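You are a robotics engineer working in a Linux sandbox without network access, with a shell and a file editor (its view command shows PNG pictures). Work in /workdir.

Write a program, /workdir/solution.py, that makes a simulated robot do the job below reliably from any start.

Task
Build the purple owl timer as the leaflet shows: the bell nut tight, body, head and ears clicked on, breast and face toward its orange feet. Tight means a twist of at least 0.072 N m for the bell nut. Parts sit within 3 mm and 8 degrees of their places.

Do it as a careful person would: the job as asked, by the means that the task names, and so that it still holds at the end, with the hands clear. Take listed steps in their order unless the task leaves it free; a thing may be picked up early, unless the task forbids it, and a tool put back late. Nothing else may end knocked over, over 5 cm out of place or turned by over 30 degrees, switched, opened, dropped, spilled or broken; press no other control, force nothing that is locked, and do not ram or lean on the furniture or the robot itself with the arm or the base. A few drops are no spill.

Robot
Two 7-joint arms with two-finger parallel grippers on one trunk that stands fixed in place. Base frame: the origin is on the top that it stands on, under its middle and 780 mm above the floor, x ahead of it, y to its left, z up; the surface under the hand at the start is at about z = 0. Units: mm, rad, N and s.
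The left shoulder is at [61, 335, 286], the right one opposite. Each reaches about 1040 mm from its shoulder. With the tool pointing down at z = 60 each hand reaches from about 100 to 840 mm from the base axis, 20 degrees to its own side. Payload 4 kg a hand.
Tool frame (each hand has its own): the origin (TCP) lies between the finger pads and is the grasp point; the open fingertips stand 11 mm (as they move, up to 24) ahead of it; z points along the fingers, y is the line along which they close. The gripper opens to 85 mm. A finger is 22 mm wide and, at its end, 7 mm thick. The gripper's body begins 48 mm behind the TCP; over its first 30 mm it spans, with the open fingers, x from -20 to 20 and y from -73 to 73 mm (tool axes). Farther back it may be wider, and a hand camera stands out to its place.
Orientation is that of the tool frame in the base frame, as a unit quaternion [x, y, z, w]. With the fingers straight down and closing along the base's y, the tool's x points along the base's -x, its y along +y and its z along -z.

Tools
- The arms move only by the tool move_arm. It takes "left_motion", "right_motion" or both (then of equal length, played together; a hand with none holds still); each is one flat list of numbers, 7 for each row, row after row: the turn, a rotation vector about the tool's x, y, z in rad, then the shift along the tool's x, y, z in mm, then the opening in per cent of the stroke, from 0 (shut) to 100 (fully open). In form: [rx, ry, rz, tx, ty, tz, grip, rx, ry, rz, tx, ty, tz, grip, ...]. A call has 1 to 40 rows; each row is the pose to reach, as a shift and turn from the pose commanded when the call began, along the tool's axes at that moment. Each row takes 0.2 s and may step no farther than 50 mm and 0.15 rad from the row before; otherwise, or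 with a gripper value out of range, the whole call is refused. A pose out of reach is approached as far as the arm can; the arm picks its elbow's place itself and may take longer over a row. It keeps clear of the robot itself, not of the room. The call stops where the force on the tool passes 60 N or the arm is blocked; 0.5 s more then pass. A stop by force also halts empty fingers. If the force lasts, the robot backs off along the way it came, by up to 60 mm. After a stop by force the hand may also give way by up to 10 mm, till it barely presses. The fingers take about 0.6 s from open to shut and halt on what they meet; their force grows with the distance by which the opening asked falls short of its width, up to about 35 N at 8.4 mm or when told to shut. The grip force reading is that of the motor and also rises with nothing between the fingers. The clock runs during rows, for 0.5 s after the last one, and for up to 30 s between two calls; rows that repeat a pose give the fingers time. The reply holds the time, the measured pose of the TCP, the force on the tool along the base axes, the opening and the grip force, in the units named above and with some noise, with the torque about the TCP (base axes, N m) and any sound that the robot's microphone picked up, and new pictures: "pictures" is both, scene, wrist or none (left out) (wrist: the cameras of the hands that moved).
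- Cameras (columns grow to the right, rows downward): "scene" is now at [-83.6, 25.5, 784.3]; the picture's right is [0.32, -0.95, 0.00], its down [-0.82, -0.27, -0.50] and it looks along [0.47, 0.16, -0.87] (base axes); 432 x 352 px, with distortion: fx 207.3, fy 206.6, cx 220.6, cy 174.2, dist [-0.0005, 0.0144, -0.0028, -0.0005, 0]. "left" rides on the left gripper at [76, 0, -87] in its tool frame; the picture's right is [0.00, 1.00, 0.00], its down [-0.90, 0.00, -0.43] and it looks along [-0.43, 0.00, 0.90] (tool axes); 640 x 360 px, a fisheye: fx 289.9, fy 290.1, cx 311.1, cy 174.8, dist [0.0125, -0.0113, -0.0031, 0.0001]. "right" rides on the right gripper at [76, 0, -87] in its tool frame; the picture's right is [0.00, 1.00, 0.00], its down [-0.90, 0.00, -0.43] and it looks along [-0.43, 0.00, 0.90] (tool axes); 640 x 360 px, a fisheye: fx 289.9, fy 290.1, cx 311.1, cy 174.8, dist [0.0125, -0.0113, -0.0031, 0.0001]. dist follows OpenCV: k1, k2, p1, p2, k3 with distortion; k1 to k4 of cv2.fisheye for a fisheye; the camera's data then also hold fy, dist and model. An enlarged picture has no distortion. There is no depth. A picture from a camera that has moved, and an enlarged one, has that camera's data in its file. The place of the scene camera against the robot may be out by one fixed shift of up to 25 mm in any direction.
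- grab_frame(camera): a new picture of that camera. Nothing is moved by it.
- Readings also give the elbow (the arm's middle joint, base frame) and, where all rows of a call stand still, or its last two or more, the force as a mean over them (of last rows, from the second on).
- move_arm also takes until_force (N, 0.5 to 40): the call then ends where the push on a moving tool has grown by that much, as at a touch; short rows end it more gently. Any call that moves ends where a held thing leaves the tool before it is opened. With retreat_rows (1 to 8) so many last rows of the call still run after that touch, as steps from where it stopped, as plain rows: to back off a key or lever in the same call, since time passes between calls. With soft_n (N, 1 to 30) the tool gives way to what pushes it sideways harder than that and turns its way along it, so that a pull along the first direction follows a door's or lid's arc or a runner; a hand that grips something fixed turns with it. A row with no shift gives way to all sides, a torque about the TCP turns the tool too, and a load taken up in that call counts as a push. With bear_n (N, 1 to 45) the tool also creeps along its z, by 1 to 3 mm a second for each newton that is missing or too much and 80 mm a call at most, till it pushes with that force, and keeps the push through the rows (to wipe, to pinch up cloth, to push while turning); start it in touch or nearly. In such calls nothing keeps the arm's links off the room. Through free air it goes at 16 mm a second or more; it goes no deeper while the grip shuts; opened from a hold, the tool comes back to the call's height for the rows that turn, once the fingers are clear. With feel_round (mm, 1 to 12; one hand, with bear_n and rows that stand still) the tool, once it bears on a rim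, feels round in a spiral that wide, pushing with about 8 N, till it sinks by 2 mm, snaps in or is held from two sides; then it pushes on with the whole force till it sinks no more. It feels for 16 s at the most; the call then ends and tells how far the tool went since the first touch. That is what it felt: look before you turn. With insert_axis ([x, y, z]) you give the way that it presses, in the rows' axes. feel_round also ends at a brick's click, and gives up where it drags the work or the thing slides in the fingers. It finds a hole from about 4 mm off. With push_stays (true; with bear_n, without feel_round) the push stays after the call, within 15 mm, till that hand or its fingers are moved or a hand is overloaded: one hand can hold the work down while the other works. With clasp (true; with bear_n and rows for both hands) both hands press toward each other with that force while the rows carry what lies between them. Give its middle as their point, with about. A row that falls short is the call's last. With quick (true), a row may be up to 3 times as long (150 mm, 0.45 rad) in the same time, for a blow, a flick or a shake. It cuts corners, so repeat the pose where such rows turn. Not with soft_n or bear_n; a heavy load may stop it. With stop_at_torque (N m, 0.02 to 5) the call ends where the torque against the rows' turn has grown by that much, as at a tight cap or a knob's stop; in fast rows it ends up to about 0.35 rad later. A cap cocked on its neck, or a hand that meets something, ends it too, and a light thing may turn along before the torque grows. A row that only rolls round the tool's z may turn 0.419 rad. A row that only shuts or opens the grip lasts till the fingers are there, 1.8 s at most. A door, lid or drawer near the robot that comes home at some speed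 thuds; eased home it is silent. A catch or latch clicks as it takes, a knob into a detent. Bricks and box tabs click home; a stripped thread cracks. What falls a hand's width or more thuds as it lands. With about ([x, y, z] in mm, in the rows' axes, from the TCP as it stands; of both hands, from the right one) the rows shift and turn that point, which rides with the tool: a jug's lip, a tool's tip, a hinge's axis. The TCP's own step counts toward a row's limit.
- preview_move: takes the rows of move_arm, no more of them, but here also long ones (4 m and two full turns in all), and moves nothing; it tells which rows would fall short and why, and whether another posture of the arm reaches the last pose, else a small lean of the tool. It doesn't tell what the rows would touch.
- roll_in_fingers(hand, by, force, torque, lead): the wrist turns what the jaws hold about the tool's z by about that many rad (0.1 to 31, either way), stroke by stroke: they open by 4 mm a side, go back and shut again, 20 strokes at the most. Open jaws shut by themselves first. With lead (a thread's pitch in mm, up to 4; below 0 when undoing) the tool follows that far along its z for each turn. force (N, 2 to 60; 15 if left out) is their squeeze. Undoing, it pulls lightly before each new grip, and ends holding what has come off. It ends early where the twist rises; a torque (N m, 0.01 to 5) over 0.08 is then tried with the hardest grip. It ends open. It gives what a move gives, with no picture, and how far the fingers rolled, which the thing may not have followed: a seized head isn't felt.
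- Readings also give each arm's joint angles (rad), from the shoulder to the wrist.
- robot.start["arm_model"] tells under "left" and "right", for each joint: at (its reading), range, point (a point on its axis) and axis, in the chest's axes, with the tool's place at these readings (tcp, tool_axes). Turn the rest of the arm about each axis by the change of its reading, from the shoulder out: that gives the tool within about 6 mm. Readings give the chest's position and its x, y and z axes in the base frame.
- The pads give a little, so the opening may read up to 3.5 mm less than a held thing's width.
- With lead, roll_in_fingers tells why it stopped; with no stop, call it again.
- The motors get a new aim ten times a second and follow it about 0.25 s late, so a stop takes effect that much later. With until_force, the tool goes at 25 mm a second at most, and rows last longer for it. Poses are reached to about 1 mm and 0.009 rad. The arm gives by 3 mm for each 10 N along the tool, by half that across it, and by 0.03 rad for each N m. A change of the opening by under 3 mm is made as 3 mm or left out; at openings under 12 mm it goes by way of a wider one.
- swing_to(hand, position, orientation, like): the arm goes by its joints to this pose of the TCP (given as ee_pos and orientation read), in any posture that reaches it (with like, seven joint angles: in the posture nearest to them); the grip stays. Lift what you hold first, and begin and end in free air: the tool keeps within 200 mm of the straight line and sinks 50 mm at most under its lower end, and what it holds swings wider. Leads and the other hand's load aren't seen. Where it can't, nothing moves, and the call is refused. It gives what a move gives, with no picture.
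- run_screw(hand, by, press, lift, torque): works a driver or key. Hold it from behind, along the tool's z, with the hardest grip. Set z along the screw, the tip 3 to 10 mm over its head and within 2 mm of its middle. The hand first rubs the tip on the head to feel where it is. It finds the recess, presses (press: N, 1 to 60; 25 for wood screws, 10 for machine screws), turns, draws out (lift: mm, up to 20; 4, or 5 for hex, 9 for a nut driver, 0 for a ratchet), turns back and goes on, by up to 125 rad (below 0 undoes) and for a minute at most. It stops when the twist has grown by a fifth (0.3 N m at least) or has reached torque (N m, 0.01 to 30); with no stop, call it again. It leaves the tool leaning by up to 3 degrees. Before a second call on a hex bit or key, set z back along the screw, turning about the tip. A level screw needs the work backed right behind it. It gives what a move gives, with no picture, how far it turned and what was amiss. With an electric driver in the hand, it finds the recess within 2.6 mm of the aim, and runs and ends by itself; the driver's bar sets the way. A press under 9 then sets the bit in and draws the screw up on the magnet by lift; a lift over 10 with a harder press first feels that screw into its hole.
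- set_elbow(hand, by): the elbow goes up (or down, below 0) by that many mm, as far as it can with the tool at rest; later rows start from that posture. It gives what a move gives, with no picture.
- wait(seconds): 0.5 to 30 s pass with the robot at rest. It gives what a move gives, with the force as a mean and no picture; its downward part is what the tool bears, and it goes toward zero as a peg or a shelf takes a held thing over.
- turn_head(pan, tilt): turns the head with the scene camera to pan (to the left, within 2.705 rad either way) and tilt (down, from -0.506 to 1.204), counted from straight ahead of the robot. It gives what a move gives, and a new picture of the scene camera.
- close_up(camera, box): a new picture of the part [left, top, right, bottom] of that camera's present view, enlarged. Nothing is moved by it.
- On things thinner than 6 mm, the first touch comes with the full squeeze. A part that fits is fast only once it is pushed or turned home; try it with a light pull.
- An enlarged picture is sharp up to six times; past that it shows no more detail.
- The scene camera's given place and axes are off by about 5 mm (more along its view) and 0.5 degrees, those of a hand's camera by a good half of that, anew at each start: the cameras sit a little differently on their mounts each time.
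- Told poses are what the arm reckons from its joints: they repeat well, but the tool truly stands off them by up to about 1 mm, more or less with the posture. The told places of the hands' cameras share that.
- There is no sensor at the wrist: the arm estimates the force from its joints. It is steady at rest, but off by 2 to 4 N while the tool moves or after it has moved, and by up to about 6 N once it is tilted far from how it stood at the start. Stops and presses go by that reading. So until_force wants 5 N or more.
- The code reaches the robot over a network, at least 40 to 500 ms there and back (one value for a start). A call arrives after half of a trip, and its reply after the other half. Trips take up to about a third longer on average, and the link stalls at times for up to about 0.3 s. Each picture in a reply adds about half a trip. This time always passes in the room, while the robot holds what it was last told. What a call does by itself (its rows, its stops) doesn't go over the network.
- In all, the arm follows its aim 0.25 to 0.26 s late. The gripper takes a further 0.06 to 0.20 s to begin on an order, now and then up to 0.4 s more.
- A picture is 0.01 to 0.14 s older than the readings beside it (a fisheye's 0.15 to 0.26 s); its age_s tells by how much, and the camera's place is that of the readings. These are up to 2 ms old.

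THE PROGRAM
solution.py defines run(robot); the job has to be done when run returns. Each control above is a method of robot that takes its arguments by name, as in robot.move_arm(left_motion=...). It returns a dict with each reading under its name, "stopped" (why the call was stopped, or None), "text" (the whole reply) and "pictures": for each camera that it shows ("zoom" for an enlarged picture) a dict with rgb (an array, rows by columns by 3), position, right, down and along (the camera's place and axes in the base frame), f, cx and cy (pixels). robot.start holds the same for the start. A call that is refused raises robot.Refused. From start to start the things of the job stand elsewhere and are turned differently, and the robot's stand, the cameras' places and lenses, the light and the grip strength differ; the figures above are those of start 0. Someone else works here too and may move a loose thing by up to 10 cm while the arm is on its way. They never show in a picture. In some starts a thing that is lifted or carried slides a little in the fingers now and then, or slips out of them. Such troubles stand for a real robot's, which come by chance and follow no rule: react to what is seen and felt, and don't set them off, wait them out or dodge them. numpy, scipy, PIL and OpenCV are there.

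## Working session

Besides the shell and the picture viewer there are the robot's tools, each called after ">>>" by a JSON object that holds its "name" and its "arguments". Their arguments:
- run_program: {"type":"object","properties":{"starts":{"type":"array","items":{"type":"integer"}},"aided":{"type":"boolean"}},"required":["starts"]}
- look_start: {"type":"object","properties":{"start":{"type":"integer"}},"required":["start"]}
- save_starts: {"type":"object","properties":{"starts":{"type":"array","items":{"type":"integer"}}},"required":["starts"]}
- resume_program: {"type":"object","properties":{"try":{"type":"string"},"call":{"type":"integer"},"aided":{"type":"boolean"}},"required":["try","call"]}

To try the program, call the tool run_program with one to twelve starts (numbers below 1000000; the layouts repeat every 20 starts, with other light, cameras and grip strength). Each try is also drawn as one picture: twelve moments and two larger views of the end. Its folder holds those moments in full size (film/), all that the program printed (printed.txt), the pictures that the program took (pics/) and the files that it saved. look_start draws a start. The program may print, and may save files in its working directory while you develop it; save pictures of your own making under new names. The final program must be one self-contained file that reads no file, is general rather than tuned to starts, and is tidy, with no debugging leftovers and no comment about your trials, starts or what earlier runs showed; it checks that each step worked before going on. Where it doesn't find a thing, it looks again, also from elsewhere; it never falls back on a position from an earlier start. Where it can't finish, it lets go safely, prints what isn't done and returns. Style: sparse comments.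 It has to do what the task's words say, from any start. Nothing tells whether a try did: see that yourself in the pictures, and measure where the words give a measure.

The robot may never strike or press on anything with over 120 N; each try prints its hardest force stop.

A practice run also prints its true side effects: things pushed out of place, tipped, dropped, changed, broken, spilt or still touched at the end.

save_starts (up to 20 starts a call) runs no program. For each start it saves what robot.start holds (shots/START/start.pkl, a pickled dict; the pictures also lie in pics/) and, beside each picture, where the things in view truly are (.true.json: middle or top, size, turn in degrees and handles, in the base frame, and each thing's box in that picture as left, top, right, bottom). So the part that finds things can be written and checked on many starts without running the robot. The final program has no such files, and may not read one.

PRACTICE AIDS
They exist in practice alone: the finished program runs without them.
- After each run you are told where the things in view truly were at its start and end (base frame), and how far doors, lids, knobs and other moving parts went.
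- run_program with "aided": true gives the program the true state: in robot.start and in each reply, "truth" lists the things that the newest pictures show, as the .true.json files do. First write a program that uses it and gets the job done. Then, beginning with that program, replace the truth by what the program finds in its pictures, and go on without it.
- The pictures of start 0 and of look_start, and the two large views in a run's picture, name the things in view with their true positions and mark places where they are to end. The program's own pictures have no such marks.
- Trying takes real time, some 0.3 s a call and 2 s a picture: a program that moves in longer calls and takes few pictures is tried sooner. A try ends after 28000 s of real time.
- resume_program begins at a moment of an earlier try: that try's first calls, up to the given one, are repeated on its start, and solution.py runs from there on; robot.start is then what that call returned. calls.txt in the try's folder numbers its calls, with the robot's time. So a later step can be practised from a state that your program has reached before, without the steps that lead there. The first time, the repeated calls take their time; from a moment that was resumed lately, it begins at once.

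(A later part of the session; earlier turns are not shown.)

>>> {"name": "run_program", "arguments": {"starts": [0,1,2,3], "aided": true}}

```text
start 0: the program ran to its end; ended at 533 s after 214 calls; force stops 0; side effects: none; picture: runs/010_start0/film.png
truly, at the start (base frame, mm): gold gear middle [195.0, 222.0, 43.0], turned -90.0 degrees; white gear middle [195.0, 277.0, 43.0], turned -90.0 degrees; red gear middle [195.0, 332.0, 43.0], turned -90.0 degrees; spring barrel middle [205.0, 12.0, 43.0], turned -90.0 degrees; gear bridge middle [215.0, -73.0, 42.0], turned -90.0 degrees; timer bell middle [275.0, 247.0, 41.0], turned -90.0 degrees; owl wing middle [385.0, -93.0, 59.0], turned -90.0 degrees; owl wing middle [385.0, -33.0, 59.0], turned -90.0 degrees; bell nut middle [275.0, 327.0, 42.0], turned -90.0 degrees; owl body middle [375.0, 297.0, 66.0], turned -90.0 degrees; owl head middle [376.0, 176.0, 58.0], turned -90.0 degrees; ear tuft middle [305.0, -43.0, 46.0], turned -90.0 degrees; ear tuft middle [305.0, -95.0, 46.0], turned -90.0 degrees; salt spout flap middle [471.0, -221.0, 137.0], turned to -0.0 degrees (shut 0.0, open 55.0); timer base middle [339.0, 62.0, 66.0], turned -90.0 degrees; salt canister middle [486.0, -218.0, 68.0], turned -43.0 degrees
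truly, at the end (base frame, mm): owl wing middle [344.0, 17.0, 91.0], turned -90.0 degrees; owl wing middle [343.0, 106.0, 91.0], turned -90.0 degrees; owl body middle [344.0, 62.0, 82.0], turned -90.0 degrees; owl head middle [340.0, 62.0, 128.0], turned -89.0 degrees; ear tuft middle [343.0, 76.0, 154.0], turned -89.0 degrees; ear tuft middle [344.0, 49.0, 154.0], turned -90.0 degrees; timer base middle [338.0, 62.0, 66.0], turned -90.0 degrees; maple block middle [295.0, 122.0, 23.0], turned -90.0 degrees; salt spout flap middle [471.0, -221.0, 137.0], turned to -0.0 degrees (shut 0.0, open 55.0); owl leaflet middle [557.0, 119.0, 133.0], turned -87.0 degrees; measuring jug middle [296.0, -234.0, 53.0], turned -65.0 degrees; tub lid middle [406.0, -294.0, 52.0], turned -104.0 degrees; salt canister middle [486.0, -218.0, 68.0], turned -43.0 degrees; pepper mill head middle [508.0, -490.0, 160.0], turned to 0.0 degrees (shut 0.0, open 360.0); small glass bowl middle [333.0, -369.0, 21.0], turned -90.0 degrees; small glass bowl middle [422.0, -377.0, 21.0], turned -90.0 degrees
truly, parts that move: salt spout flap turns from 0 (shut) to 55 (open) degrees: -0 at the start, -0 to -0 on the way, -0 at the end; pepper mill head turns from 0 (shut) to 360 (open) degrees: 0 at the start, 0 to 0 on the way, 0 at the end
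5.1, -43.9, 61.3] F [-1.4, 0.2, 1.4] w 27.5 
    185 move_arm t=488.8 l [305.1, -43.9, 61.3] F [-1.4, 0.1, 1.5] w 14.0 
    186 move_arm t=491.4 l [299.6, 74.0, 202.3] F [-1.8, -0.9, -0.5] w 14.0 
head target [344.5  61.2 107.9] 0.9 0.58
    188 move_arm t=494.2 l [343.8, 75.1, 182.3] F [-1.3, -1.7, 1.6] w 14.0 
ear in hand [-0.41  0.71 -0.14] [-0.   0.1 -0. ] 0.56
    190 move_arm t=496.7 l [344.0, 75.1, 170.8] F [-1.2, 0.0, 4.9] w 14.0 
ear down to [-0.31  0.36 -0.41] [-1.2  0.   4.9]
    191 move_arm t=498.9 l [344.2, 75.1, 169.4] F [-5.3, 4.1, 24.5] w 14.0 {'heard': 'snap'}
ear pushed to [-0.11  0.36 -1.81] [-5.3  4.1 24.5]
ear in hand [2.27 0.14 0.51] [-0.   7.2 -0. ] 0.27
    193 move_arm t=500.5 l [344.3, 75.2, 169.0] F [-4.9, 2.7, 21.6] w 14.0 
    194 move_arm t=503.0 l [343.7, 75.5, 169.2] F [-0.4, -1.3, 1.1] w 18.7 
    195 move_arm t=504.2 l [344.0, 74.7, 182.7] F [-1.4, -0.9, -1.6] w 18.7 
    196 move_arm t=506.2 l [300.3, 74.2, 202.9] F [0.9, -0.3, -1.9] w 60.5 
ear sits [0.58 0.04 2.61] [ 0.2  0.4 -0. ] 0.65
ear plan 6.4 left [305.   -95.    61.84  -2.3    0.  ] [344.96  47.75 171.76  -2.29   0.  ] 0
    199 move_arm t=510.8 l [305.8, -94.9, 102.0] F [-1.9, -0.2, 1.6] w 27.5 
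ear seen [305.1 -95.5  36. ] -0.0 0.61
    201 move_arm t=513.9 l [305.7, -95.6, 61.8] F [-0.5, -1.5, 1.8] w 27.5 
    202 move_arm t=515.7 l [305.7, -95.7, 61.8] F [-0.5, -1.5, 1.8] w 13.7 
    203 move_arm t=518.2 l [316.0, 13.7, 202.5] F [-0.5, -0.4, -0.6] w 13.7 
head target [344.4  62.4 107.8] 0.8 0.54
    205 move_arm t=520.9 l [344.7, 48.9, 182.8] F [-0.7, -1.1, 0.6] w 13.7 
ear in hand [ 0.12  0.7  -0.45] [-0.   0.6  0. ] 0.47
    207 move_arm t=523.5 l [344.4, 48.8, 171.2] F [-1.5, -0.2, 1.9] w 13.7 {'stopped': "stopped in row 7 (left hand): the force on the tool changed by as much as was asked; the commanded pose now lies on the row's line, as far along as the tool got"}
ear down to [-0.49 -0.14 -0.38] [-1.5 -0.2  1.9]
    208 move_arm t=526.0 l [344.4, 48.0, 169.6] F [-4.4, 2.2, 22.4] w 13.7 {'heard': 'snap'}
ear pushed to [-0.49 -0.94 -1.98] [-4.4  2.2 22.4]
ear in hand [ 0.74  0.14 -0.77] [ 0.   1.1 -0. ] 0.28
    210 move_arm t=527.4 l [344.5, 47.9, 169.6] F [-4.2, 2.1, 22.4] w 13.7 
    211 move_arm t=529.3 l [344.2, 48.2, 169.7] F [-1.1, -0.6, 1.0] w 18.4 
    212 move_arm t=530.5 l [344.8, 48.9, 183.1] F [0.2, -0.6, -1.0] w 18.7 
    213 move_arm t=532.5 l [315.1, 13.4, 202.5] F [-1.3, -1.0, 1.6] w 59.6 
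ear sits [0.51 0.09 3.29] [-0.5  0.1 -0. ] 0.75

start 1: the program ran to its end; ended at 224 s after 110 calls; force stops 0; side effects: none; picture: runs/010_start1/film.png
truly, at the start (base frame, mm): gold gear middle [195.0, 322.0, 43.0], turned -90.0 degrees; white gear middle [195.0, 377.0, 43.0], turned -90.0 degrees; red gear middle [195.0, 432.0, 43.0], turned -90.0 degrees; spring barrel middle [205.0, 112.0, 43.0], turned -90.0 degrees; gear bridge middle [216.0, 27.0, 42.0], turned -90.0 degrees; timer bell middle [275.0, 347.0, 41.0], turned -90.0 degrees; owl wing middle [385.0, 7.0, 59.0], turned -90.0 degrees; owl wing middle [385.0, 67.0, 59.0], turned -90.0 degrees; bell nut middle [275.0, 427.0, 42.0], turned -90.0 degrees; owl body middle [375.0, 397.0, 66.0], turned -90.0 degrees; owl head middle [376.0, 276.0, 58.0], turned -90.0 degrees; ear tuft middle [305.0, 57.0, 46.0], turned -90.0 degrees; ear tuft middle [305.0, 5.0, 46.0], turned -90.0 degrees; salt spout flap middle [471.0, -121.0, 137.0], turned to -0.0 degrees (shut 0.0, open 55.0); timer base middle [339.0, 162.0, 66.0], turned -90.0 degrees; salt canister middle [486.0, -118.0, 68.0], turned -43.0 degrees
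truly, at the end (base frame, mm): gold gear middle [358.0, 145.0, 65.0], turned -95.0 degrees; white gear middle [367.0, 163.0, 64.0], turned -39.0 degrees; red gear middle [362.0, 178.0, 64.0], turned 121.0 degrees; spring barrel middle [343.0, 162.0, 65.0], turned -90.0 degrees; gear bridge middle [354.0, 162.0, 77.0], turned -90.0 degrees; timer bell middle [343.0, 162.0, 81.0], turned -120.0 degrees; owl wing middle [385.0, 7.0, 59.0], turned -90.0 degrees; owl wing middle [385.0, 67.0, 59.0], turned -90.0 degrees; bell nut middle [275.0, 427.0, 42.0], turned -90.0 degrees; owl body middle [375.0, 397.0, 66.0], turned -90.0 degrees; owl head middle [376.0, 276.0, 58.0], turned -90.0 degrees; ear tuft middle [305.0, 57.0, 46.0], turned -90.0 degrees; ear tuft middle [305.0, 5.0, 46.0], turned -90.0 degrees; timer base middle [337.0, 162.0, 66.0], turned -90.0 degrees; maple block middle [295.0, 222.0, 23.0], turned -90.0 degrees; owl leaflet middle [556.0, 192.0, 133.0], turned -92.0 degrees
truly, parts that move: salt spout flap turns from 0 (shut) to 55 (open) degrees: -0 at the start, -0 to -0 on the way, -0 at the end
 42.3 
bell in hand [-0.2  -0.03  0.46] [0.  0.1 0. ] 0.57
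    91 move_arm t=192.0 r [341.2, 162.6, 99.7] F [1.1, 0.3, 4.2] w 42.3 
bell down to [-0.19  0.37  1.55] [1.1 0.3 4.2]
    92 move_arm t=194.1 r [341.0, 162.6, 96.3] F [0.0, 1.6, -2.0] w 47.2 
    93 move_arm t=195.4 r [340.8, 162.3, 109.0] F [0.7, 0.5, -2.7] w 47.2 
    94 move_arm t=197.6 r [307.1, 161.2, 145.5] F [0.2, 0.2, -0.2] w 59.8 
bell sits [-0.23 -0.04  1.83] [-0.4 -1.7 -0. ] 0.59
trouble: no arm reaches the bell nut
    96 move_arm t=200.6 r [307.1, 161.1, 145.4] F [0.1, 0.2, -0.3] w 66.1 
    97 move_arm t=202.1 r [306.8, 161.5, 230.5] F [-1.0, 0.8, 0.1] w 85.0 
    98 move_arm t=203.5 r [306.7, 161.5, 229.9] F [-1.0, 0.8, -0.1] w 85.0 
TRUE [{'name': 'bell nut', 'centre': [275.0, 427.0, 42.0], 'size': [18.0, 18.0, 11.0], 'yaw': -90.0, 'tilt': 0, 'foot_top_z': [36.0, 47.0]}]
trouble: no arm reaches the bell nut
    99 move_arm t=205.7 r [306.7, 161.5, 230.0] F [-0.8, 0.8, 0.0] w 85.0 
    100 move_arm t=207.0 r [306.8, 161.5, 230.0] F [-1.1, 0.7, -0.1] w 85.0 
    101 move_arm t=208.4 r [306.7, 161.5, 230.0] F [-1.0, 0.6, 0.0] w 85.0 
TRUE [{'name': 'bell nut', 'centre': [275.0, 427.0, 42.0], 'size': [18.0, 18.0, 11.0], 'yaw': -90.0, 'tilt': 0, 'foot_top_z': [36.0, 47.0]}]
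trouble: no arm reaches the bell nut
    102 move_arm t=210.5 r [306.7, 161.5, 230.0] F [-1.1, 0.7, 0.1] w 85.0 
    103 move_arm t=211.8 r [306.7, 161.5, 230.0] F [-0.9, 0.7, 0.2] w 85.0 
    104 move_arm t=213.3 r [306.7, 161.5, 230.0] F [-1.0, 0.7, 0.1] w 85.0 
TRUE [{'name': 'bell nut', 'centre': [275.0, 427.0, 42.0], 'size': [18.0, 18.0, 11.0], 'yaw': -90.0, 'tilt': 0, 'foot_top_z': [36.0, 47.0]}]
trouble: no arm reaches the bell nut
    105 move_arm t=215.4 r [306.7, 161.5, 230.0] F [-1.0, 0.7, 0.0] w 85.0 
    106 move_arm t=216.7 r [306.7, 161.5, 230.0] F [-1.0, 0.6, 0.0] w 85.0 
    107 move_arm t=218.2 r [306.7, 161.5, 230.0] F [-1.2, 0.7, 0.0] w 85.0 
TRUE [{'name': 'bell nut', 'centre': [275.0, 427.0, 42.0], 'size': [18.0, 18.0, 11.0], 'yaw': -90.0, 'tilt': 0, 'foot_top_z': [36.0, 47.0]}]
trouble: no arm reaches the bell nut
    108 move_arm t=220.3 r [306.7, 161.5, 230.0] F [-1.0, 0.7, 0.0] w 85.0 
    109 move_arm t=221.8 r [306.7, 161.5, 230.0] F [-1.0, 0.6, -0.1] w 85.0 
    110 move_arm t=223.2 r [306.7, 161.5, 230.0] F [-0.9, 0.7, 0.0] w 85.0 
TRUE [{'name': 'bell nut', 'centre': [275.0, 427.0, 42.0], 'size': [18.0, 18.0, 11.0], 'yaw': -90.0, 'tilt': 0, 'foot_top_z': [36.0, 47.0]}]
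TROUBLE gave up

start 2: the program crashed; ended at 0 s after 0 calls; force stops 0; side effects: none; picture: runs/010_start2/film.png
truly, at the start (base frame, mm): gold gear middle [195.0, 222.0, 43.0], turned -90.0 degrees; white gear middle [195.0, 277.0, 43.0], turned -90.0 degrees; red gear middle [195.0, 332.0, 43.0], turned -90.0 degrees; spring barrel middle [205.0, 12.0, 43.0], turned -90.0 degrees; gear bridge middle [216.0, -73.0, 42.0], turned -90.0 degrees; timer bell middle [275.0, 247.0, 41.0], turned -90.0 degrees; owl wing middle [385.0, -93.0, 59.0], turned -90.0 degrees; owl wing middle [385.0, -33.0, 59.0], turned -90.0 degrees; bell nut middle [275.0, 327.0, 42.0], turned -90.0 degrees; owl body middle [375.0, 297.0, 66.0], turned -90.0 degrees; owl head middle [376.0, 176.0, 58.0], turned -90.0 degrees; ear tuft middle [305.0, -43.0, 46.0], turned -90.0 degrees; ear tuft middle [305.0, -95.0, 46.0], turned -90.0 degrees; salt spout flap middle [471.0, -220.0, 137.0], turned to -0.0 degrees (shut 0.0, open 55.0); owl leaflet middle [568.0, 147.0, 133.0], turned -85.0 degrees; salt canister middle [486.0, -218.0, 68.0], turned -43.0 degrees
truly, at the end (base frame, mm): gold gear middle [195.0, 222.0, 43.0], turned -90.0 degrees; white gear middle [195.0, 277.0, 43.0], turned -90.0 degrees; red gear middle [195.0, 332.0, 43.0], turned -90.0 degrees; spring barrel middle [205.0, 12.0, 43.0], turned -90.0 degrees; gear bridge middle [216.0, -73.0, 42.0], turned -90.0 degrees; timer bell middle [275.0, 247.0, 41.0], turned -90.0 degrees; owl wing middle [385.0, -93.0, 59.0], turned -90.0 degrees; owl wing middle [385.0, -33.0, 59.0], turned -90.0 degrees; bell nut middle [275.0, 327.0, 42.0], turned -90.0 degrees; owl body middle [375.0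, 297.0, 66.0], turned -90.0 degrees; owl head middle [376.0, 176.0, 58.0], turned -90.0 degrees; ear tuft middle [305.0, -43.0, 46.0], turned -90.0 degrees; ear tuft middle [305.0, -95.0, 46.0], turned -90.0 degrees; salt spout flap middle [471.0, -220.0, 137.0], turned to -0.0 degrees (shut 0.0, open 55.0); owl leaflet middle [568.0, 147.0, 133.0], turned -85.0 degrees; salt canister middle [486.0, -218.0, 68.0], turned -43.0 degrees
truly, parts that move: salt spout flap turns from 0 (shut) to 55 (open) degrees: -0 at the start, -0 to -0 on the way, -0 at the end
no truth for timer base
Traceback (most recent call last):
  File "solution.py", line 889, in run
    job.build()
    ~~~~~~~~~^^
  File "solution.py", line 790, in build
    self.fit_part(part)
    ~~~~~~~~~~~~~^^^^^^
  File "solution.py", line 728, in fit_part
    plan = self.plan(part, part.place, TILTS[:1] if "nut" in part.name else TILTS, part.drops)
                           ^^^^^^^^^^
  File "solution.py", line 548, in place
    return self.parent.pose @ self.seat
           ~~~~~~~~~~~~~~~~~^~~~~~~~~~~
ValueError: matmul: Input operand 0 does not have enough dimensions (has 0, gufunc core with signature (n?,k),(k,m?)->(n?,m?) requires 1)

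start 3: the program ran to its end; ended at 549 s after 212 calls; force stops 0; side effects: none; picture: runs/010_start3/film.png
truly, at the start (base frame, mm): gold gear middle [245.0, 222.0, 43.0], turned -90.0 degrees; white gear middle [245.0, 277.0, 43.0], turned -90.0 degrees; red gear middle [245.0, 332.0, 43.0], turned -90.0 degrees; spring barrel middle [255.0, 12.0, 43.0], turned -90.0 degrees; gear bridge middle [265.0, -74.0, 42.0], turned -90.0 degrees; timer bell middle [325.0, 247.0, 41.0], turned -90.0 degrees; owl wing middle [435.0, -93.0, 59.0], turned -90.0 degrees; owl wing middle [435.0, -33.0, 59.0], turned -90.0 degrees; bell nut middle [325.0, 327.0, 42.0], turned -90.0 degrees; owl body middle [425.0, 297.0, 66.0], turned -90.0 degrees; owl head middle [426.0, 176.0, 58.0], turned -90.0 degrees; ear tuft middle [355.0, -43.0, 46.0], turned -90.0 degrees; ear tuft middle [355.0, -95.0, 46.0], turned -90.0 degrees; salt spout flap middle [521.0, -221.0, 137.0], turned to -0.0 degrees (shut 0.0, open 55.0); timer base middle [389.0, 62.0, 66.0], turned -90.0 degrees; measuring jug middle [346.0, -234.0, 53.0], turned -65.0 degrees
truly, at the end (base frame, mm): owl wing middle [394.0, 18.0, 91.0], turned -90.0 degrees; owl wing middle [394.0, 107.0, 91.0], turned -90.0 degrees; bell nut middle [394.0, 62.0, 91.0], turned -103.0 degrees; owl body middle [394.0, 62.0, 82.0], turned -90.0 degrees; owl head middle [390.0, 62.0, 128.0], turned -91.0 degrees; ear tuft middle [395.0, 76.0, 154.0], turned -90.0 degrees; ear tuft middle [394.0, 49.0, 154.0], turned -90.0 degrees; timer base middle [388.0, 62.0, 66.0], turned -90.0 degrees; maple block middle [345.0, 122.0, 23.0], turned -90.0 degrees; owl leaflet middle [610.0, 102.0, 133.0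], turned -89.0 degrees; salt spout flap middle [521.0, -221.0, 137.0], turned to -0.0 degrees (shut 0.0, open 55.0); measuring jug middle [346.0, -234.0, 53.0], turned -65.0 degrees; tub lid middle [456.0, -294.0, 52.0], turned -104.0 degrees; small glass bowl middle [383.0, -369.0, 21.0], turned -90.0 degrees; pepper mill head middle [558.0, -490.0, 160.0], turned to 0.0 degrees (shut 0.0, open 360.0); salt canister middle [536.0, -218.0, 68.0], turned -43.0 degrees
truly, parts that move: salt spout flap turns from 0 (shut) to 55 (open) degrees: -0 at the start, -0 to -0 on the way, -0 at the end; pepper mill head turns from 0 (shut) to 360 (open) degrees: 0 at the start, 0 to 0 on the way, 0 at the end
[355.9, -42.4, 61.0] F [-1.1, 0.1, 0.1] w 27.2 
    183 move_arm t=501.4 l [355.9, -42.5, 61.2] F [-1.2, 0.1, 0.1] w 14.0 
    184 move_arm t=504.3 l [350.3, 80.7, 201.2] F [-1.2, -1.2, -0.8] w 14.0 
head target [395.2  61.8 105.7] -1.3 0.57
    186 move_arm t=507.2 l [395.2, 75.6, 181.2] F [0.3, -0.2, 0.3] w 14.0 
ear in hand [-1.37  0.07  1.23] [-0.   0.4  0. ] 0.54
    188 move_arm t=510.2 l [395.2, 75.5, 170.6] F [-0.7, 0.3, 1.3] w 14.0 {'stopped': "stopped in row 7 (left hand): the force on the tool changed by as much as was asked; the commanded pose now lies on the row's line, as far along as the tool got"}
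ear down to [0.06 0.22 1.69] [-0.7  0.3  1.3]
    189 move_arm t=513.1 l [395.9, 74.9, 169.3] F [-5.9, 3.4, 24.3] w 14.0 {'heard': 'snap'}
ear pushed to [ 0.76 -0.38  0.39] [-5.9  3.4 24.3]
ear in hand [-1.73  0.1   1.7 ] [-0.   0.2 -0. ] 0.53
    191 move_arm t=515.0 l [396.1, 74.8, 169.3] F [-5.5, 3.2, 24.0] w 14.0 
    192 move_arm t=517.0 l [396.3, 74.5, 169.4] F [-0.4, 0.0, -0.3] w 18.8 
    193 move_arm t=518.4 l [395.2, 75.4, 180.3] F [0.0, -0.9, -0.3] w 18.8 
    194 move_arm t=520.5 l [351.4, 80.9, 201.3] F [-0.8, -0.3, -0.1] w 59.6 
ear sits [0.69 0.5  1.93] [ 0.   0.3 -0. ] 0.63
ear plan 6.5 left [355.   -95.    61.84  -3.87   0.  ] [394.6   48.27 169.51  -3.9    0.  ] 0
    197 move_arm t=525.0 l [355.0, -95.2, 101.8] F [-1.0, 0.1, 0.9] w 27.6 
ear seen [355.9 -95.6  36. ] -0.0 0.58
    199 move_arm t=528.4 l [355.7, -94.9, 61.4] F [-0.6, 1.0, 0.4] w 27.6 
    200 move_arm t=530.0 l [355.8, -95.1, 61.6] F [-0.5, 1.0, 0.4] w 14.0 
    201 move_arm t=533.0 l [362.0, 79.4, 200.3] F [-0.1, -1.1, -1.9] w 14.0 
head target [395.7  62.2 106. ] -1.4 0.51
    203 move_arm t=535.9 l [394.7, 49.0, 181.4] F [-1.5, 1.4, 0.6] w 14.0 
ear in hand [-1.76 -0.01  1.23] [-0.  -0.1  0. ] 0.54
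    205 move_arm t=538.6 l [395.4, 48.7, 170.8] F [-0.6, 0.4, 6.5] w 14.0 
ear down to [ 0.71 -0.31  1.26] [-0.6  0.4  6.5]
    206 move_arm t=541.4 l [395.4, 47.9, 169.5] F [-3.6, 4.4, 28.7] w 14.0 {'heard': 'snap'}
ear pushed to [ 0.71 -1.11 -0.04] [-3.6  4.4 28.7]
ear in hand [-1.84  0.01  1.19] [-0.  -1.2 -0. ] 0.52
    208 move_arm t=543.1 l [395.4, 48.1, 169.4] F [-3.2, 3.3, 27.6] w 14.0 
    209 move_arm t=545.1 l [395.6, 48.1, 169.3] F [-2.0, 0.2, -0.1] w 18.8 
    210 move_arm t=546.5 l [394.7, 48.9, 178.1] F [-0.2, 0.2, -0.4] w 18.8 
    211 move_arm t=548.6 l [361.7, 79.5, 200.8] F [0.4, 1.1, 0.2] w 60.4 
ear sits [-0.32 -0.61  2.54] [ 0.1  0.4 -0. ] 0.63
```

```bash
cd /workdir && sed -e "s/; the commanded pose now lies on the row's line, as far along as the tool got//; s/the force on the tool changed by as much as was asked/FORCE/; s/move_arm //" runs/010_start0/printed.txt | cut -c1-700 | sed -n 1,215p
```

```text
    1 t=4.9 l [299.5, 640.0, 329.8] F [1.1, -1.7, -0.7] w 85.1 
    2 right hand would fall short: row 12, 13, 14, 15, 16 (row 12: the arm would meet the other arm; short by 5.0 mm and 0.017 rad; another posture of the arm reaches the last pose)
    3 right hand would fall short: row 12, 13, 14, 15, 16 (row 12: the arm would meet the other arm; short by 15.0 mm and 0.017 rad; another posture of the arm reaches the last pose)
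    4 right hand would fall short: row 12, 13, 14, 15, 16 (row 12: the arm would meet the other arm; short by 11.0 mm and 0.0 rad; another posture of the arm reaches the last pose)
white gear plan 11.0 right [195.   277.    64.85  -1.05   0.  ] [368.5   62.    91.85  -0.73   0.  ] 5
    6 t=10.2 r [194.4, 276.8, 94.7] F [1.7, 0.5, 2.2] w 26.5 
    7 t=11.8 r [194.5, 276.7, 95.8] F [1.9, 0.4, 1.9] w 51.7 
calibration 0.7990075771588847
    9 t=13.9 r [194.5, 276.7, 95.7] F [1.9, 0.4, 1.8] w 26.5 
white gear seen [195.3 276.5  36. ] -0.0 0.59
    11 t=16.6 r [195.2, 276.3, 64.1] F [1.0, 0.3, 2.7] w 26.5 
    12 t=18.2 r [195.2, 276.4, 64.3] F [0.9, 0.4, 2.9] w 11.5 
    13 t=22.0 r [401.9, 31.6, 131.4] F [2.0, 2.2, 3.4] w 11.5 
base target [345.2  62.2  36.8] -0.1 0.72
    15 t=24.5 r [368.7, 61.9, 112.9] F [1.3, 1.7, 1.1] w 11.5 
white gear in hand [0.27 0.08 0.08] [-0.  -0.3  0. ] 0.36
    17 t=27.5 r [369.3, 62.6, 93.0] F [0.6, 2.2, 5.4] w 11.5 
white gear down to [0.61 0.43 5.9 ] [0.6 2.2 5.4]
    18 t=29.2 r [369.9, 63.1, 93.3] F [1.8, 2.3, 6.9] w 16.4 
    19 t=30.2 r [368.5, 61.7, 102.8] F [1.2, 1.0, 1.8] w 16.4 
    20 t=32.2 r [401.8, 32.5, 132.1] F [0.8, 1.2, 1.5] w 59.9 
white gear sits [-0.15 -0.2  -0.54] [ 0.1 -0.1 -0. ] 0.14
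red gear plan 7.0 right [195.   332.    64.85  -1.47   0.  ] [363.91  77.98  97.65  -1.47   0.  ] 10
    23 t=37.0 r [195.0, 332.1, 94.5] F [2.2, 1.6, 1.1] w 25.9 
red gear seen [194.6 331.1  36. ] -0.0 0.71
    25 t=39.5 r [194.5, 331.8, 64.2] F [1.9, 0.6, 2.5] w 25.9 
    26 t=41.2 r [194.6, 331.8, 64.3] F [1.8, 0.6, 2.6] w 11.5 
    27 t=44.9 r [368.5, 33.5, 133.2] F [0.1, 2.6, 1.7] w 11.5 
base target [343.9  61.3  36.7] -1.3 0.72
    29 t=47.4 r [363.0, 77.8, 113.4] F [-0.9, 1.3, 2.6] w 11.5 
red gear in hand [ 0.28  0.06 -0.88] [0.  0.6 0. ] 0.45
    31 t=50.0 r [362.9, 77.6, 95.3] F [-0.3, 1.6, 3.5] w 11.5 
red gear down to [0.02 0.4  8.32] [-0.3  1.6  3.5]
    32 t=51.5 r [362.9, 77.6, 95.3] F [-0.3, 1.6, 3.5] w 16.7 
    33 t=52.5 r [363.3, 77.8, 109.0] F [0.8, 1.2, 1.7] w 16.7 
    34 t=54.5 r [368.4, 33.8, 133.1] F [0.0, 3.4, 1.2] w 59.9 
red gear sits [-0.13  0.35  0.55] [-0.1  0.3  0. ] 0.56
gold gear plan 7.0 right [195.   222.    64.85  -1.57   0.  ] [358.51  44.03  97.53  -1.59   0.  ] 10
    37 t=59.1 r [195.6, 223.0, 95.3] F [1.7, 2.1, 2.4] w 25.9 
gold gear seen [194.6 221.3  36. ] -0.0 0.59
    39 t=61.6 r [194.7, 221.4, 64.5] F [1.3, 1.7, 2.8] w 25.9 
    40 t=63.3 r [194.7, 221.5, 64.6] F [1.3, 1.7, 3.0] w 11.2 
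    41 t=66.5 r [357.4, -0.4, 132.7] F [1.7, 1.4, 1.7] w 11.2 
base target [344.   61.2  36.9] -1.1 0.73
    43 t=69.0 r [359.3, 44.4, 114.2] F [0.7, 1.9, 1.6] w 11.2 
gold gear in hand [0.02 0.06 0.33] [-0.   0.1 -0. ] 0.58
    45 t=71.6 r [358.8, 45.1, 96.1] F [1.8, 0.0, 2.3] w 11.2 
gold gear down to [0.11 0.86 8.56] [1.8 0.  2.3]
    46 t=73.0 r [358.8, 45.1, 96.0] F [1.9, 0.0, 2.4] w 16.7 
    47 t=74.0 r [358.6, 44.7, 108.7] F [0.4, 1.2, 1.5] w 16.7 
    48 t=76.1 r [357.4, -0.1, 133.0] F [1.2, 3.6, 0.8] w 60.5 
gold gear sits [ 0.04  0.68 -0.71] [-0.2  0.1 -0. ] 0.61
spring barrel plan 7.5 right [202.91  12.22  66.93  -3.25   0.1 ] [341.92  61.51  98.87  -3.26   0.1 ] 9
    51 t=81.9 r [203.1, 12.6, 95.8] F [1.5, 1.3, 2.2] w 36.4 
spring barrel seen [203.6  12.3  36. ] -0.0 0.79
    53 t=84.5 r [201.7, 12.8, 67.2] F [3.0, 2.0, 3.3] w 36.4 
    54 t=86.0 r [201.6, 12.9, 67.3] F [3.0, 2.1, 3.5] w 21.6 
    55 t=88.4 r [307.4, 66.6, 153.1] F [0.4, 1.2, 1.8] w 21.6 
base target [343.1  62.   37.1] -0.6 0.73
    57 t=90.7 r [341.3, 62.9, 133.9] F [0.8, 1.9, 2.6] w 21.6 
spring barrel in hand [ 1.37  0.03 -0.95] [0.  0.4 0. ] 0.69
    59 t=94.9 r [341.2, 62.8, 97.9] F [0.9, -0.7, 2.6] w 21.6 
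spring barrel down to [0.15 0.52 7.54] [ 0.9 -0.7  2.6]
    60 t=96.3 r [341.2, 62.8, 97.9] F [0.9, -0.7, 2.8] w 27.5 
    61 t=97.4 r [340.9, 62.9, 109.2] F [0.4, 2.1, 0.5] w 27.5 
    62 t=99.2 r [307.6, 66.5, 153.2] F [0.4, 2.6, 2.1] w 60.5 
spring barrel sits [ 0.04 -0.1   0.13] [ 0.1  0.4 -0. ] 0.7
bridge plan 3.2 right [204.5  -73.    64.78  -3.23   0.  ] [343.08  62.03 100.83  -3.24   0.  ] 0
    65 t=102.6 r [204.9, -73.3, 94.3] F [-1.3, 1.7, 1.2] w 31.7 
bridge seen [203.8 -72.7  36. ] 0.4 0.71
    67 t=105.2 r [203.9, -72.0, 64.9] F [0.8, 1.3, 2.7] w 31.7 
    68 t=106.7 r [204.0, -72.0, 64.7] F [0.5, 1.2, 2.7] w 16.7 
    69 t=109.5 r [298.6, 66.7, 150.8] F [2.8, 1.9, 2.5] w 16.7 
base target [343.   62.1  36.9] -0.6 0.73
    71 t=112.0 r [343.0, 62.4, 131.7] F [0.8, 1.0, 0.2] w 16.7 
bridge in hand [ 1.23  0.01 -0.77] [-0.  -1.1  0. ] 0.66
    73 t=116.0 r [343.3, 62.5, 99.9] F [1.5, 1.1, 3.8] w 16.7 {'stopped': "stopped in row 14 (right hand): FORCE"}
bridge down to [ 0.13  0.43 -0.74] [1.5 1.1 3.8]
    74 t=117.5 r [343.3, 62.5, 99.8] F [1.4, 1.1, 3.7] w 22.0 
    75 t=118.5 r [342.7, 63.2, 111.8] F [1.8, 3.2, 0.8] w 22.0 
    76 t=120.5 r [298.3, 66.7, 150.5] F [2.1, 1.8, 1.4] w 59.9 
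bridge sits [-0.05 -0.08 -0.49] [0.  0.1 0.4] 0.68
bell plan 2.8 right [275.   247.    59.56  -3.25   0.  ] [342.97  62.09  99.1   -3.26   0.  ] 0
    79 t=123.8 r [274.8, 247.4, 89.9] F [0.8, 2.5, 0.5] w 56.0 
bell seen [273.8 247.   36. ] -0.0 0.61
    81 t=126.4 r [273.5, 247.4, 58.9] F [-1.3, 2.4, 1.4] w 56.0 
    82 t=127.8 r [273.6, 247.5, 58.9] F [-1.2, 2.6, 1.3] w 42.5 
    83 t=130.7 r [297.7, 67.5, 145.1] F [1.8, 2.4, 0.7] w 42.5 
base target [343.   62.3  36.8] -0.6 0.74
    85 t=133.2 r [343.1, 62.7, 125.1] F [1.6, 0.6, 2.5] w 42.5 
bell in hand [ 1.52  0.05 -0.9 ] [ 0.   0.3 -0. ] 0.62
    87 t=136.8 r [342.8, 62.5, 98.7] F [0.5, 0.5, 7.5] w 42.5 
bell down to [-0.03  0.17  0.4 ] [0.5 0.5 7.5]
    88 t=138.5 r [342.5, 62.7, 96.3] F [1.7, 1.5, 2.6] w 47.2 
    89 t=139.6 r [343.1, 62.6, 109.1] F [2.2, 0.0, 1.9] w 47.2 
    90 t=141.6 r [298.2, 67.3, 145.3] F [2.4, 2.6, 2.1] w 59.9 
bell sits [-0.07 -0.42  1.06] [ 0.1 -0.2 -0. ] 0.63
bell nut plan 9.0 right [275.   327.    62.27  -2.62   0.  ] [343.02  62.31 111.66  -2.63   0.  ] 0
    93 t=145.8 r [274.8, 326.8, 94.1] F [2.1, 1.8, 2.5] w 32.0 
bell nut seen [273.  326.4  36. ] -0.0 0.5
    95 t=148.4 r [273.1, 326.9, 62.8] F [0.9, 0.6, 2.5] w 32.0 
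    96 t=150.0 r [273.3, 326.8, 62.5] F [0.9, 0.6, 2.5] w 18.0 
    97 t=153.5 r [303.9, 40.1, 147.8] F [1.8, 1.5, 0.9] w 18.0 
base target [343.5  61.8  36.9] -0.7 0.72
    99 t=156.2 r [344.2, 62.1, 128.9] F [-0.4, 2.5, 2.0] w 18.0 
bell nut in hand [1.13 0.06 0.69] [-0.   1.5 -0. ] 0.43
    101 t=158.6 r [343.5, 61.9, 121.4] F [0.0, 3.0, 3.1] w 18.0 {'stopped': "stopped in row 6 (right hand): FORCE"}
bell nut down to [-0.51 -0.17  9.41] [0.  3.  3.1]
    102 roll_in_fingers t=221.0 r [343.6, 61.3, 120.5] F [1.4, 1.6, 1.9] w 27.5 {'fingers rolled': 15.708, 'strokes': 6}
['t: 221.0', 'left_ee_pos: [299.8, 639.7, 329.9]', 'left_orientation: [0.898, 0.441, -0.001, 0.001]'] [343.6  61.3 120.5] [1.4 1.6 1.9] [-0.37  0.27  0.01]
    103 roll_in_fingers t=292.7 r [343.8, 61.4, 119.1] F [0.7, -0.5, 2.2] w 27.5 {'fingers rolled': 15.708, 'strokes': 6}
['t: 292.7', 'left_ee_pos: [299.8, 639.7, 329.9]', 'left_orientation: [0.898, 0.441, -0.001, 0.001]'] [343.8  61.4 119.1] [ 0.7 -0.5  2.2] [-0.11 -0.02  0.04]
    104 roll_in_fingers t=354.9 r [343.8, 61.4, 118.0] F [0.6, 1.4, 1.6] w 27.5 {'stopped': 'the twist at the wrist rose to the torque asked for', 'fingers rolled': 9.547, 'strokes': 6}
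['t: 354.9', 'left_ee_pos: [299.8, 639.7, 329.9]', 'left_orientation: [0.898, 0.441, -0.001, 0.001]'] [343.8  61.4 118. ] [0.6 1.4 1.6] [-0.44  0.06  0.21]
    105 t=356.5 r [343.8, 61.4, 118.0] F [0.6, 1.4, 1.6] w 22.3 
    106 t=357.5 r [343.6, 61.5, 131.0] F [1.6, 1.1, 1.9] w 22.3 
    107 t=360.0 r [304.5, 40.5, 148.2] F [0.8, 3.0, 0.3] w 60.5 
bell nut sits [-0.89  0.12 -1.06] [-0.  -0.3  0. ] 0.58
    109 t=364.1 r [331.8, -299.2, 349.5] F [2.0, 2.1, 0.7] w 60.5 
body plan 3.0 left [375.   297.   108.23  -2.2    0.  ] [343.52  61.79 125.12  -2.21   0.  ] 0
    111 t=369.0 l [374.3, 295.7, 139.0] F [-1.7, -0.4, 0.0] w 68.4 
    112 t=370.4 l [374.3, 295.8, 139.0] F [-1.7, -0.3, 0.0] w 51.1 
calibration 0.6058117087113999
    114 t=372.5 l [374.3, 295.8, 138.9] F [-1.9, -0.4, 0.0] w 68.4 
body seen [375.9 296.9  36. ] -0.3 0.64
    116 t=375.3 l [376.4, 297.6, 108.5] F [-1.0, -0.5, 0.9] w 68.4 
    117 t=377.0 l [376.3, 297.5, 108.7] F [0.3, -0.2, 2.0] w 54.0 
    118 t=380.2 l [316.6, 26.6, 195.4] F [-0.9, 0.8, -1.3] w 54.0 
base target [344.5  62.6  37.6] 1.1 0.73
    120 t=383.0 l [344.3, 62.4, 176.5] F [-1.6, -0.4, 1.4] w 54.0 
body in hand [ 0.59  0.81 -1.75] [-0.  -0.1 -0. ] 0.69
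    122 t=388.8 l [344.7, 62.8, 126.0] F [-1.2, 0.1, 3.0] w 54.0 
body down to [ 0.07  0.13 -0.33] [-1.2  0.1  3. ]
    123 t=391.1 l [344.8, 62.9, 124.0] F [-4.2, 3.2, 22.7] w 54.0 {'heard': 'snap'}
body pushed to [ 0.17  0.23 -2.33] [-4.2  3.2 22.7]
body in hand [ 0.62  0.71 -2.26] [-0.  -0.8  0.1] 0.67
    125 t=392.7 l [344.9, 62.7, 124.0] F [-3.5, 2.7, 20.1] w 54.0 
    126 t=395.0 l [343.9, 63.1, 124.2] F [0.1, -1.4, -0.2] w 58.9 
    127 t=396.1 l [344.7, 63.0, 127.6] F [-1.4, -0.7, -0.3] w 58.9 
    128 t=398.3 l [316.7, 25.2, 193.8] F [-1.7, 0.4, -1.6] w 58.9 
body sits [-0.27  0.18 -0.29] [-0.1 -0.  -0.3] 0.72
wing plan 9.8 left [382.88 -33.    95.12  -3.14   0.1 ] [341.48 107.37 127.39  -3.13   0.1 ] 0
    131 t=403.0 l [382.4, -33.8, 128.7] F [-1.0, 0.7, 1.5] w 19.6 
wing seen [385.6 -33.9  36. ] -0.1 0.74
    133 t=406.1 l [383.0, -34.1, 94.5] F [-0.8, -0.2, 1.7] w 19.6 
    134 t=407.5 l [383.0, -34.1, 94.5] F [-0.6, 0.0, 1.7] w 5.9 
    135 t=410.5 l [307.5, 106.5, 185.3] F [0.3, -1.4, 0.7] w 5.9 
body target [344.   61.6  53.7] 0.6 0.72
    137 t=413.0 l [340.8, 105.5, 165.6] F [-1.9, 0.5, 1.4] w 5.9 
wing in hand [ 5.09 -0.03  1.62] [-0.  5. -0.] 0.35
    139 t=417.6 l [340.6, 106.2, 126.5] F [-1.2, 0.7, 5.2] w 5.9 
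wing down to [ 0.03  0.04 -0.59] [-1.2  0.7  5.2]
    140 t=419.5 l [340.6, 106.3, 126.5] F [-0.9, 0.0, 2.6] w 5.9 {'stopped': "stopped in row 6 (left hand): FORCE"}
wing pushed to [ 0.03  0.14 -0.59] [-0.9  0.   2.6]
wing in hand [ 0.68  0.34 -1.55] [-0.   0.8 -0. ] 0.44
    142 t=421.1 l [340.0, 105.8, 127.5] F [1.4, 0.7, 0.5] w 5.9 
    143 t=422.5 l [340.0, 106.6, 128.3] F [0.0, 2.4, 3.1] w 12.8 
    144 t=423.8 l [340.3, 105.4, 144.0] F [-1.0, -0.5, -1.9] w 12.8 
    145 t=425.8 l [307.8, 106.5, 184.7] F [0.1, -1.2, -0.9] w 60.5 
wing sits [-0.17 -0.13  1.47] [ 0.2  0.3 -0.2] 0.65
wing plan 9.3 left [385.   -93.    94.29  -3.14   0.  ] [344.5   17.04 127.02  -3.13   0.  ] 0
    148 t=429.8 l [384.8, -94.0, 127.4] F [-1.1, -0.6, 0.7] w 20.3 
wing seen [385.7 -94.3  36. ] 0.2 0.72
    150 t=432.9 l [385.6, -93.9, 94.2] F [-0.4, 1.2, 2.1] w 20.3 
    151 t=434.5 l [385.7, -93.9, 94.4] F [-0.3, 1.1, 2.4] w 5.9 
    152 t=436.9 l [300.2, 16.4, 185.8] F [-0.9, -1.9, -1.5] w 5.9 
body target [344.6  61.2  53.4] 0.4 0.68
    154 t=439.6 l [344.2, 16.6, 166.4] F [-1.1, 0.0, 1.0] w 5.9 
wing in hand [ 0.57  0.34 -0.7 ] [ 0.  -0.4  0. ] 0.37
    156 t=444.3 l [344.5, 16.9, 126.4] F [-1.2, -0.9, 2.6] w 5.9 
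wing down to [ 0.01  0.31 -0.49] [-1.2 -0.9  2.6]
    157 t=446.4 l [344.7, 15.6, 126.3] F [-0.3, 0.9, 2.1] w 5.9 {'stopped': "stopped in row 8 (left hand): FORCE"}
wing pushed to [ 0.21 -0.99 -0.59] [-0.3  0.9  2.1]
wing in hand [ 2.39  0.34 -4.03] [-0.  2. -0.] 0.44
    159 t=448.0 l [344.8, 15.6, 126.4] F [-1.0, 1.3, 0.7] w 5.9 
    160 t=449.4 l [344.5, 14.8, 126.5] F [-1.1, -0.8, -0.9] w 12.8 
    161 t=450.7 l [344.6, 15.0, 143.1] F [-0.6, -1.1, -1.7] w 12.8 
    162 t=452.7 l [299.5, 16.4, 185.5] F [0.1, -0.7, -1.3] w 60.5 
wing sits [ 0.72 -0.16  2.35] [ 0.4 -0.   0.1] 0.62
head plan 3.1 left [380.   176.    67.82  -3.14   0.  ] [344.55  61.26 139.25  -3.14   0.  ] 0
    165 t=456.5 l [379.8, 176.1, 122.4] F [-1.2, 0.8, 1.3] w 70.4 
head seen [381.  174.9  36. ] -0.7 0.5
    167 t=460.3 l [381.2, 175.3, 68.3] F [-1.6, -0.2, 0.2] w 70.4 
    168 t=461.9 l [381.3, 175.3, 68.2] F [-1.9, -0.2, 0.4] w 56.0 
    169 t=464.8 l [299.5, 61.1, 170.8] F [-0.1, -0.3, -2.1] w 56.0 
body target [344.7  61.   53.5] 0.5 0.66
    171 t=467.5 l [344.9, 60.8, 152.4] F [-1.3, 0.5, 0.8] w 56.0 
head in hand [ 0.72  0.78 -2.1 ] [-0.  -0.5 -0.3] 0.61
    173 t=470.0 l [344.8, 61.7, 139.7] F [-0.1, -0.1, 2.9] w 56.0 
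head down to [-0.07  0.63 -0.02] [-0.1 -0.1  2.9]
    174 t=472.7 l [344.9, 61.3, 138.0] F [-5.5, 5.1, 26.0] w 56.0 {'heard': 'snap'}
head pushed to [ 0.03  0.23 -1.72] [-5.5  5.1 26. ]
head in hand [ 0.76  0.86 -2.3 ] [ 0.  -0.7 -0.5] 0.59
    176 t=474.3 l [345.0, 61.2, 137.9] F [-5.4, 5.3, 24.0] w 56.0 
    177 t=477.0 l [344.4, 62.1, 138.0] F [-0.5, -0.9, 0.7] w 61.6 
    178 t=478.6 l [345.1, 60.8, 163.8] F [-0.7, -1.1, -1.3] w 61.6 
    179 t=480.7 l [298.9, 61.0, 169.6] F [0.2, 0.2, 3.0] w 61.6 
head sits [-0.09  0.3   0.33] [0.  0.4 0.3] 0.61
ear plan 6.2 left [305.   -43.    61.84  -3.14   0.  ] [344.71  74.91 171.67  -3.13   0.  ] 0
    182 t=484.3 l [304.7, -42.6, 101.7] F [-0.8, -0.6, 0.6] w 27.5 
ear seen [305.3 -43.9  36. ] -0.0 0.63
    184 t=487.4 l [305.1, -43.9, 61.3] F [-1.4, 0.2, 1.4] w 27.5 
    185 t=488.8 l [305.1, -43.9, 61.3] F [-1.4, 0.1, 1.5] w 14.0 
    186 t=491.4 l [299.6, 74.0, 202.3] F [-1.8, -0.9, -0.5] w 14.0 
head target [344.5  61.2 107.9] 0.9 0.58
    188 t=494.2 l [343.8, 75.1, 182.3] F [-1.3, -1.7, 1.6] w 14.0 
ear in hand [-0.41  0.71 -0.14] [-0.   0.1 -0. ] 0.56
    190 t=496.7 l [344.0, 75.1, 170.8] F [-1.2, 0.0, 4.9] w 14.0 
ear down to [-0.31  0.36 -0.41] [-1.2  0.   4.9]
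    191 t=498.9 l [344.2, 75.1, 169.4] F [-5.3, 4.1, 24.5] w 14.0 {'heard': 'snap'}
ear pushed to [-0.11  0.36 -1.81] [-5.3  4.1 24.5]
ear in hand [2.27 0.14 0.51] [-0.   7.2 -0. ] 0.27
    193 t=500.5 l [344.3, 75.2, 169.0] F [-4.9, 2.7, 21.6] w 14.0 
    194 t=503.0 l [343.7, 75.5, 169.2] F [-0.4, -1.3, 1.1] w 18.7 
    195 t=504.2 l [344.0, 74.7, 182.7] F [-1.4, -0.9, -1.6] w 18.7 
```

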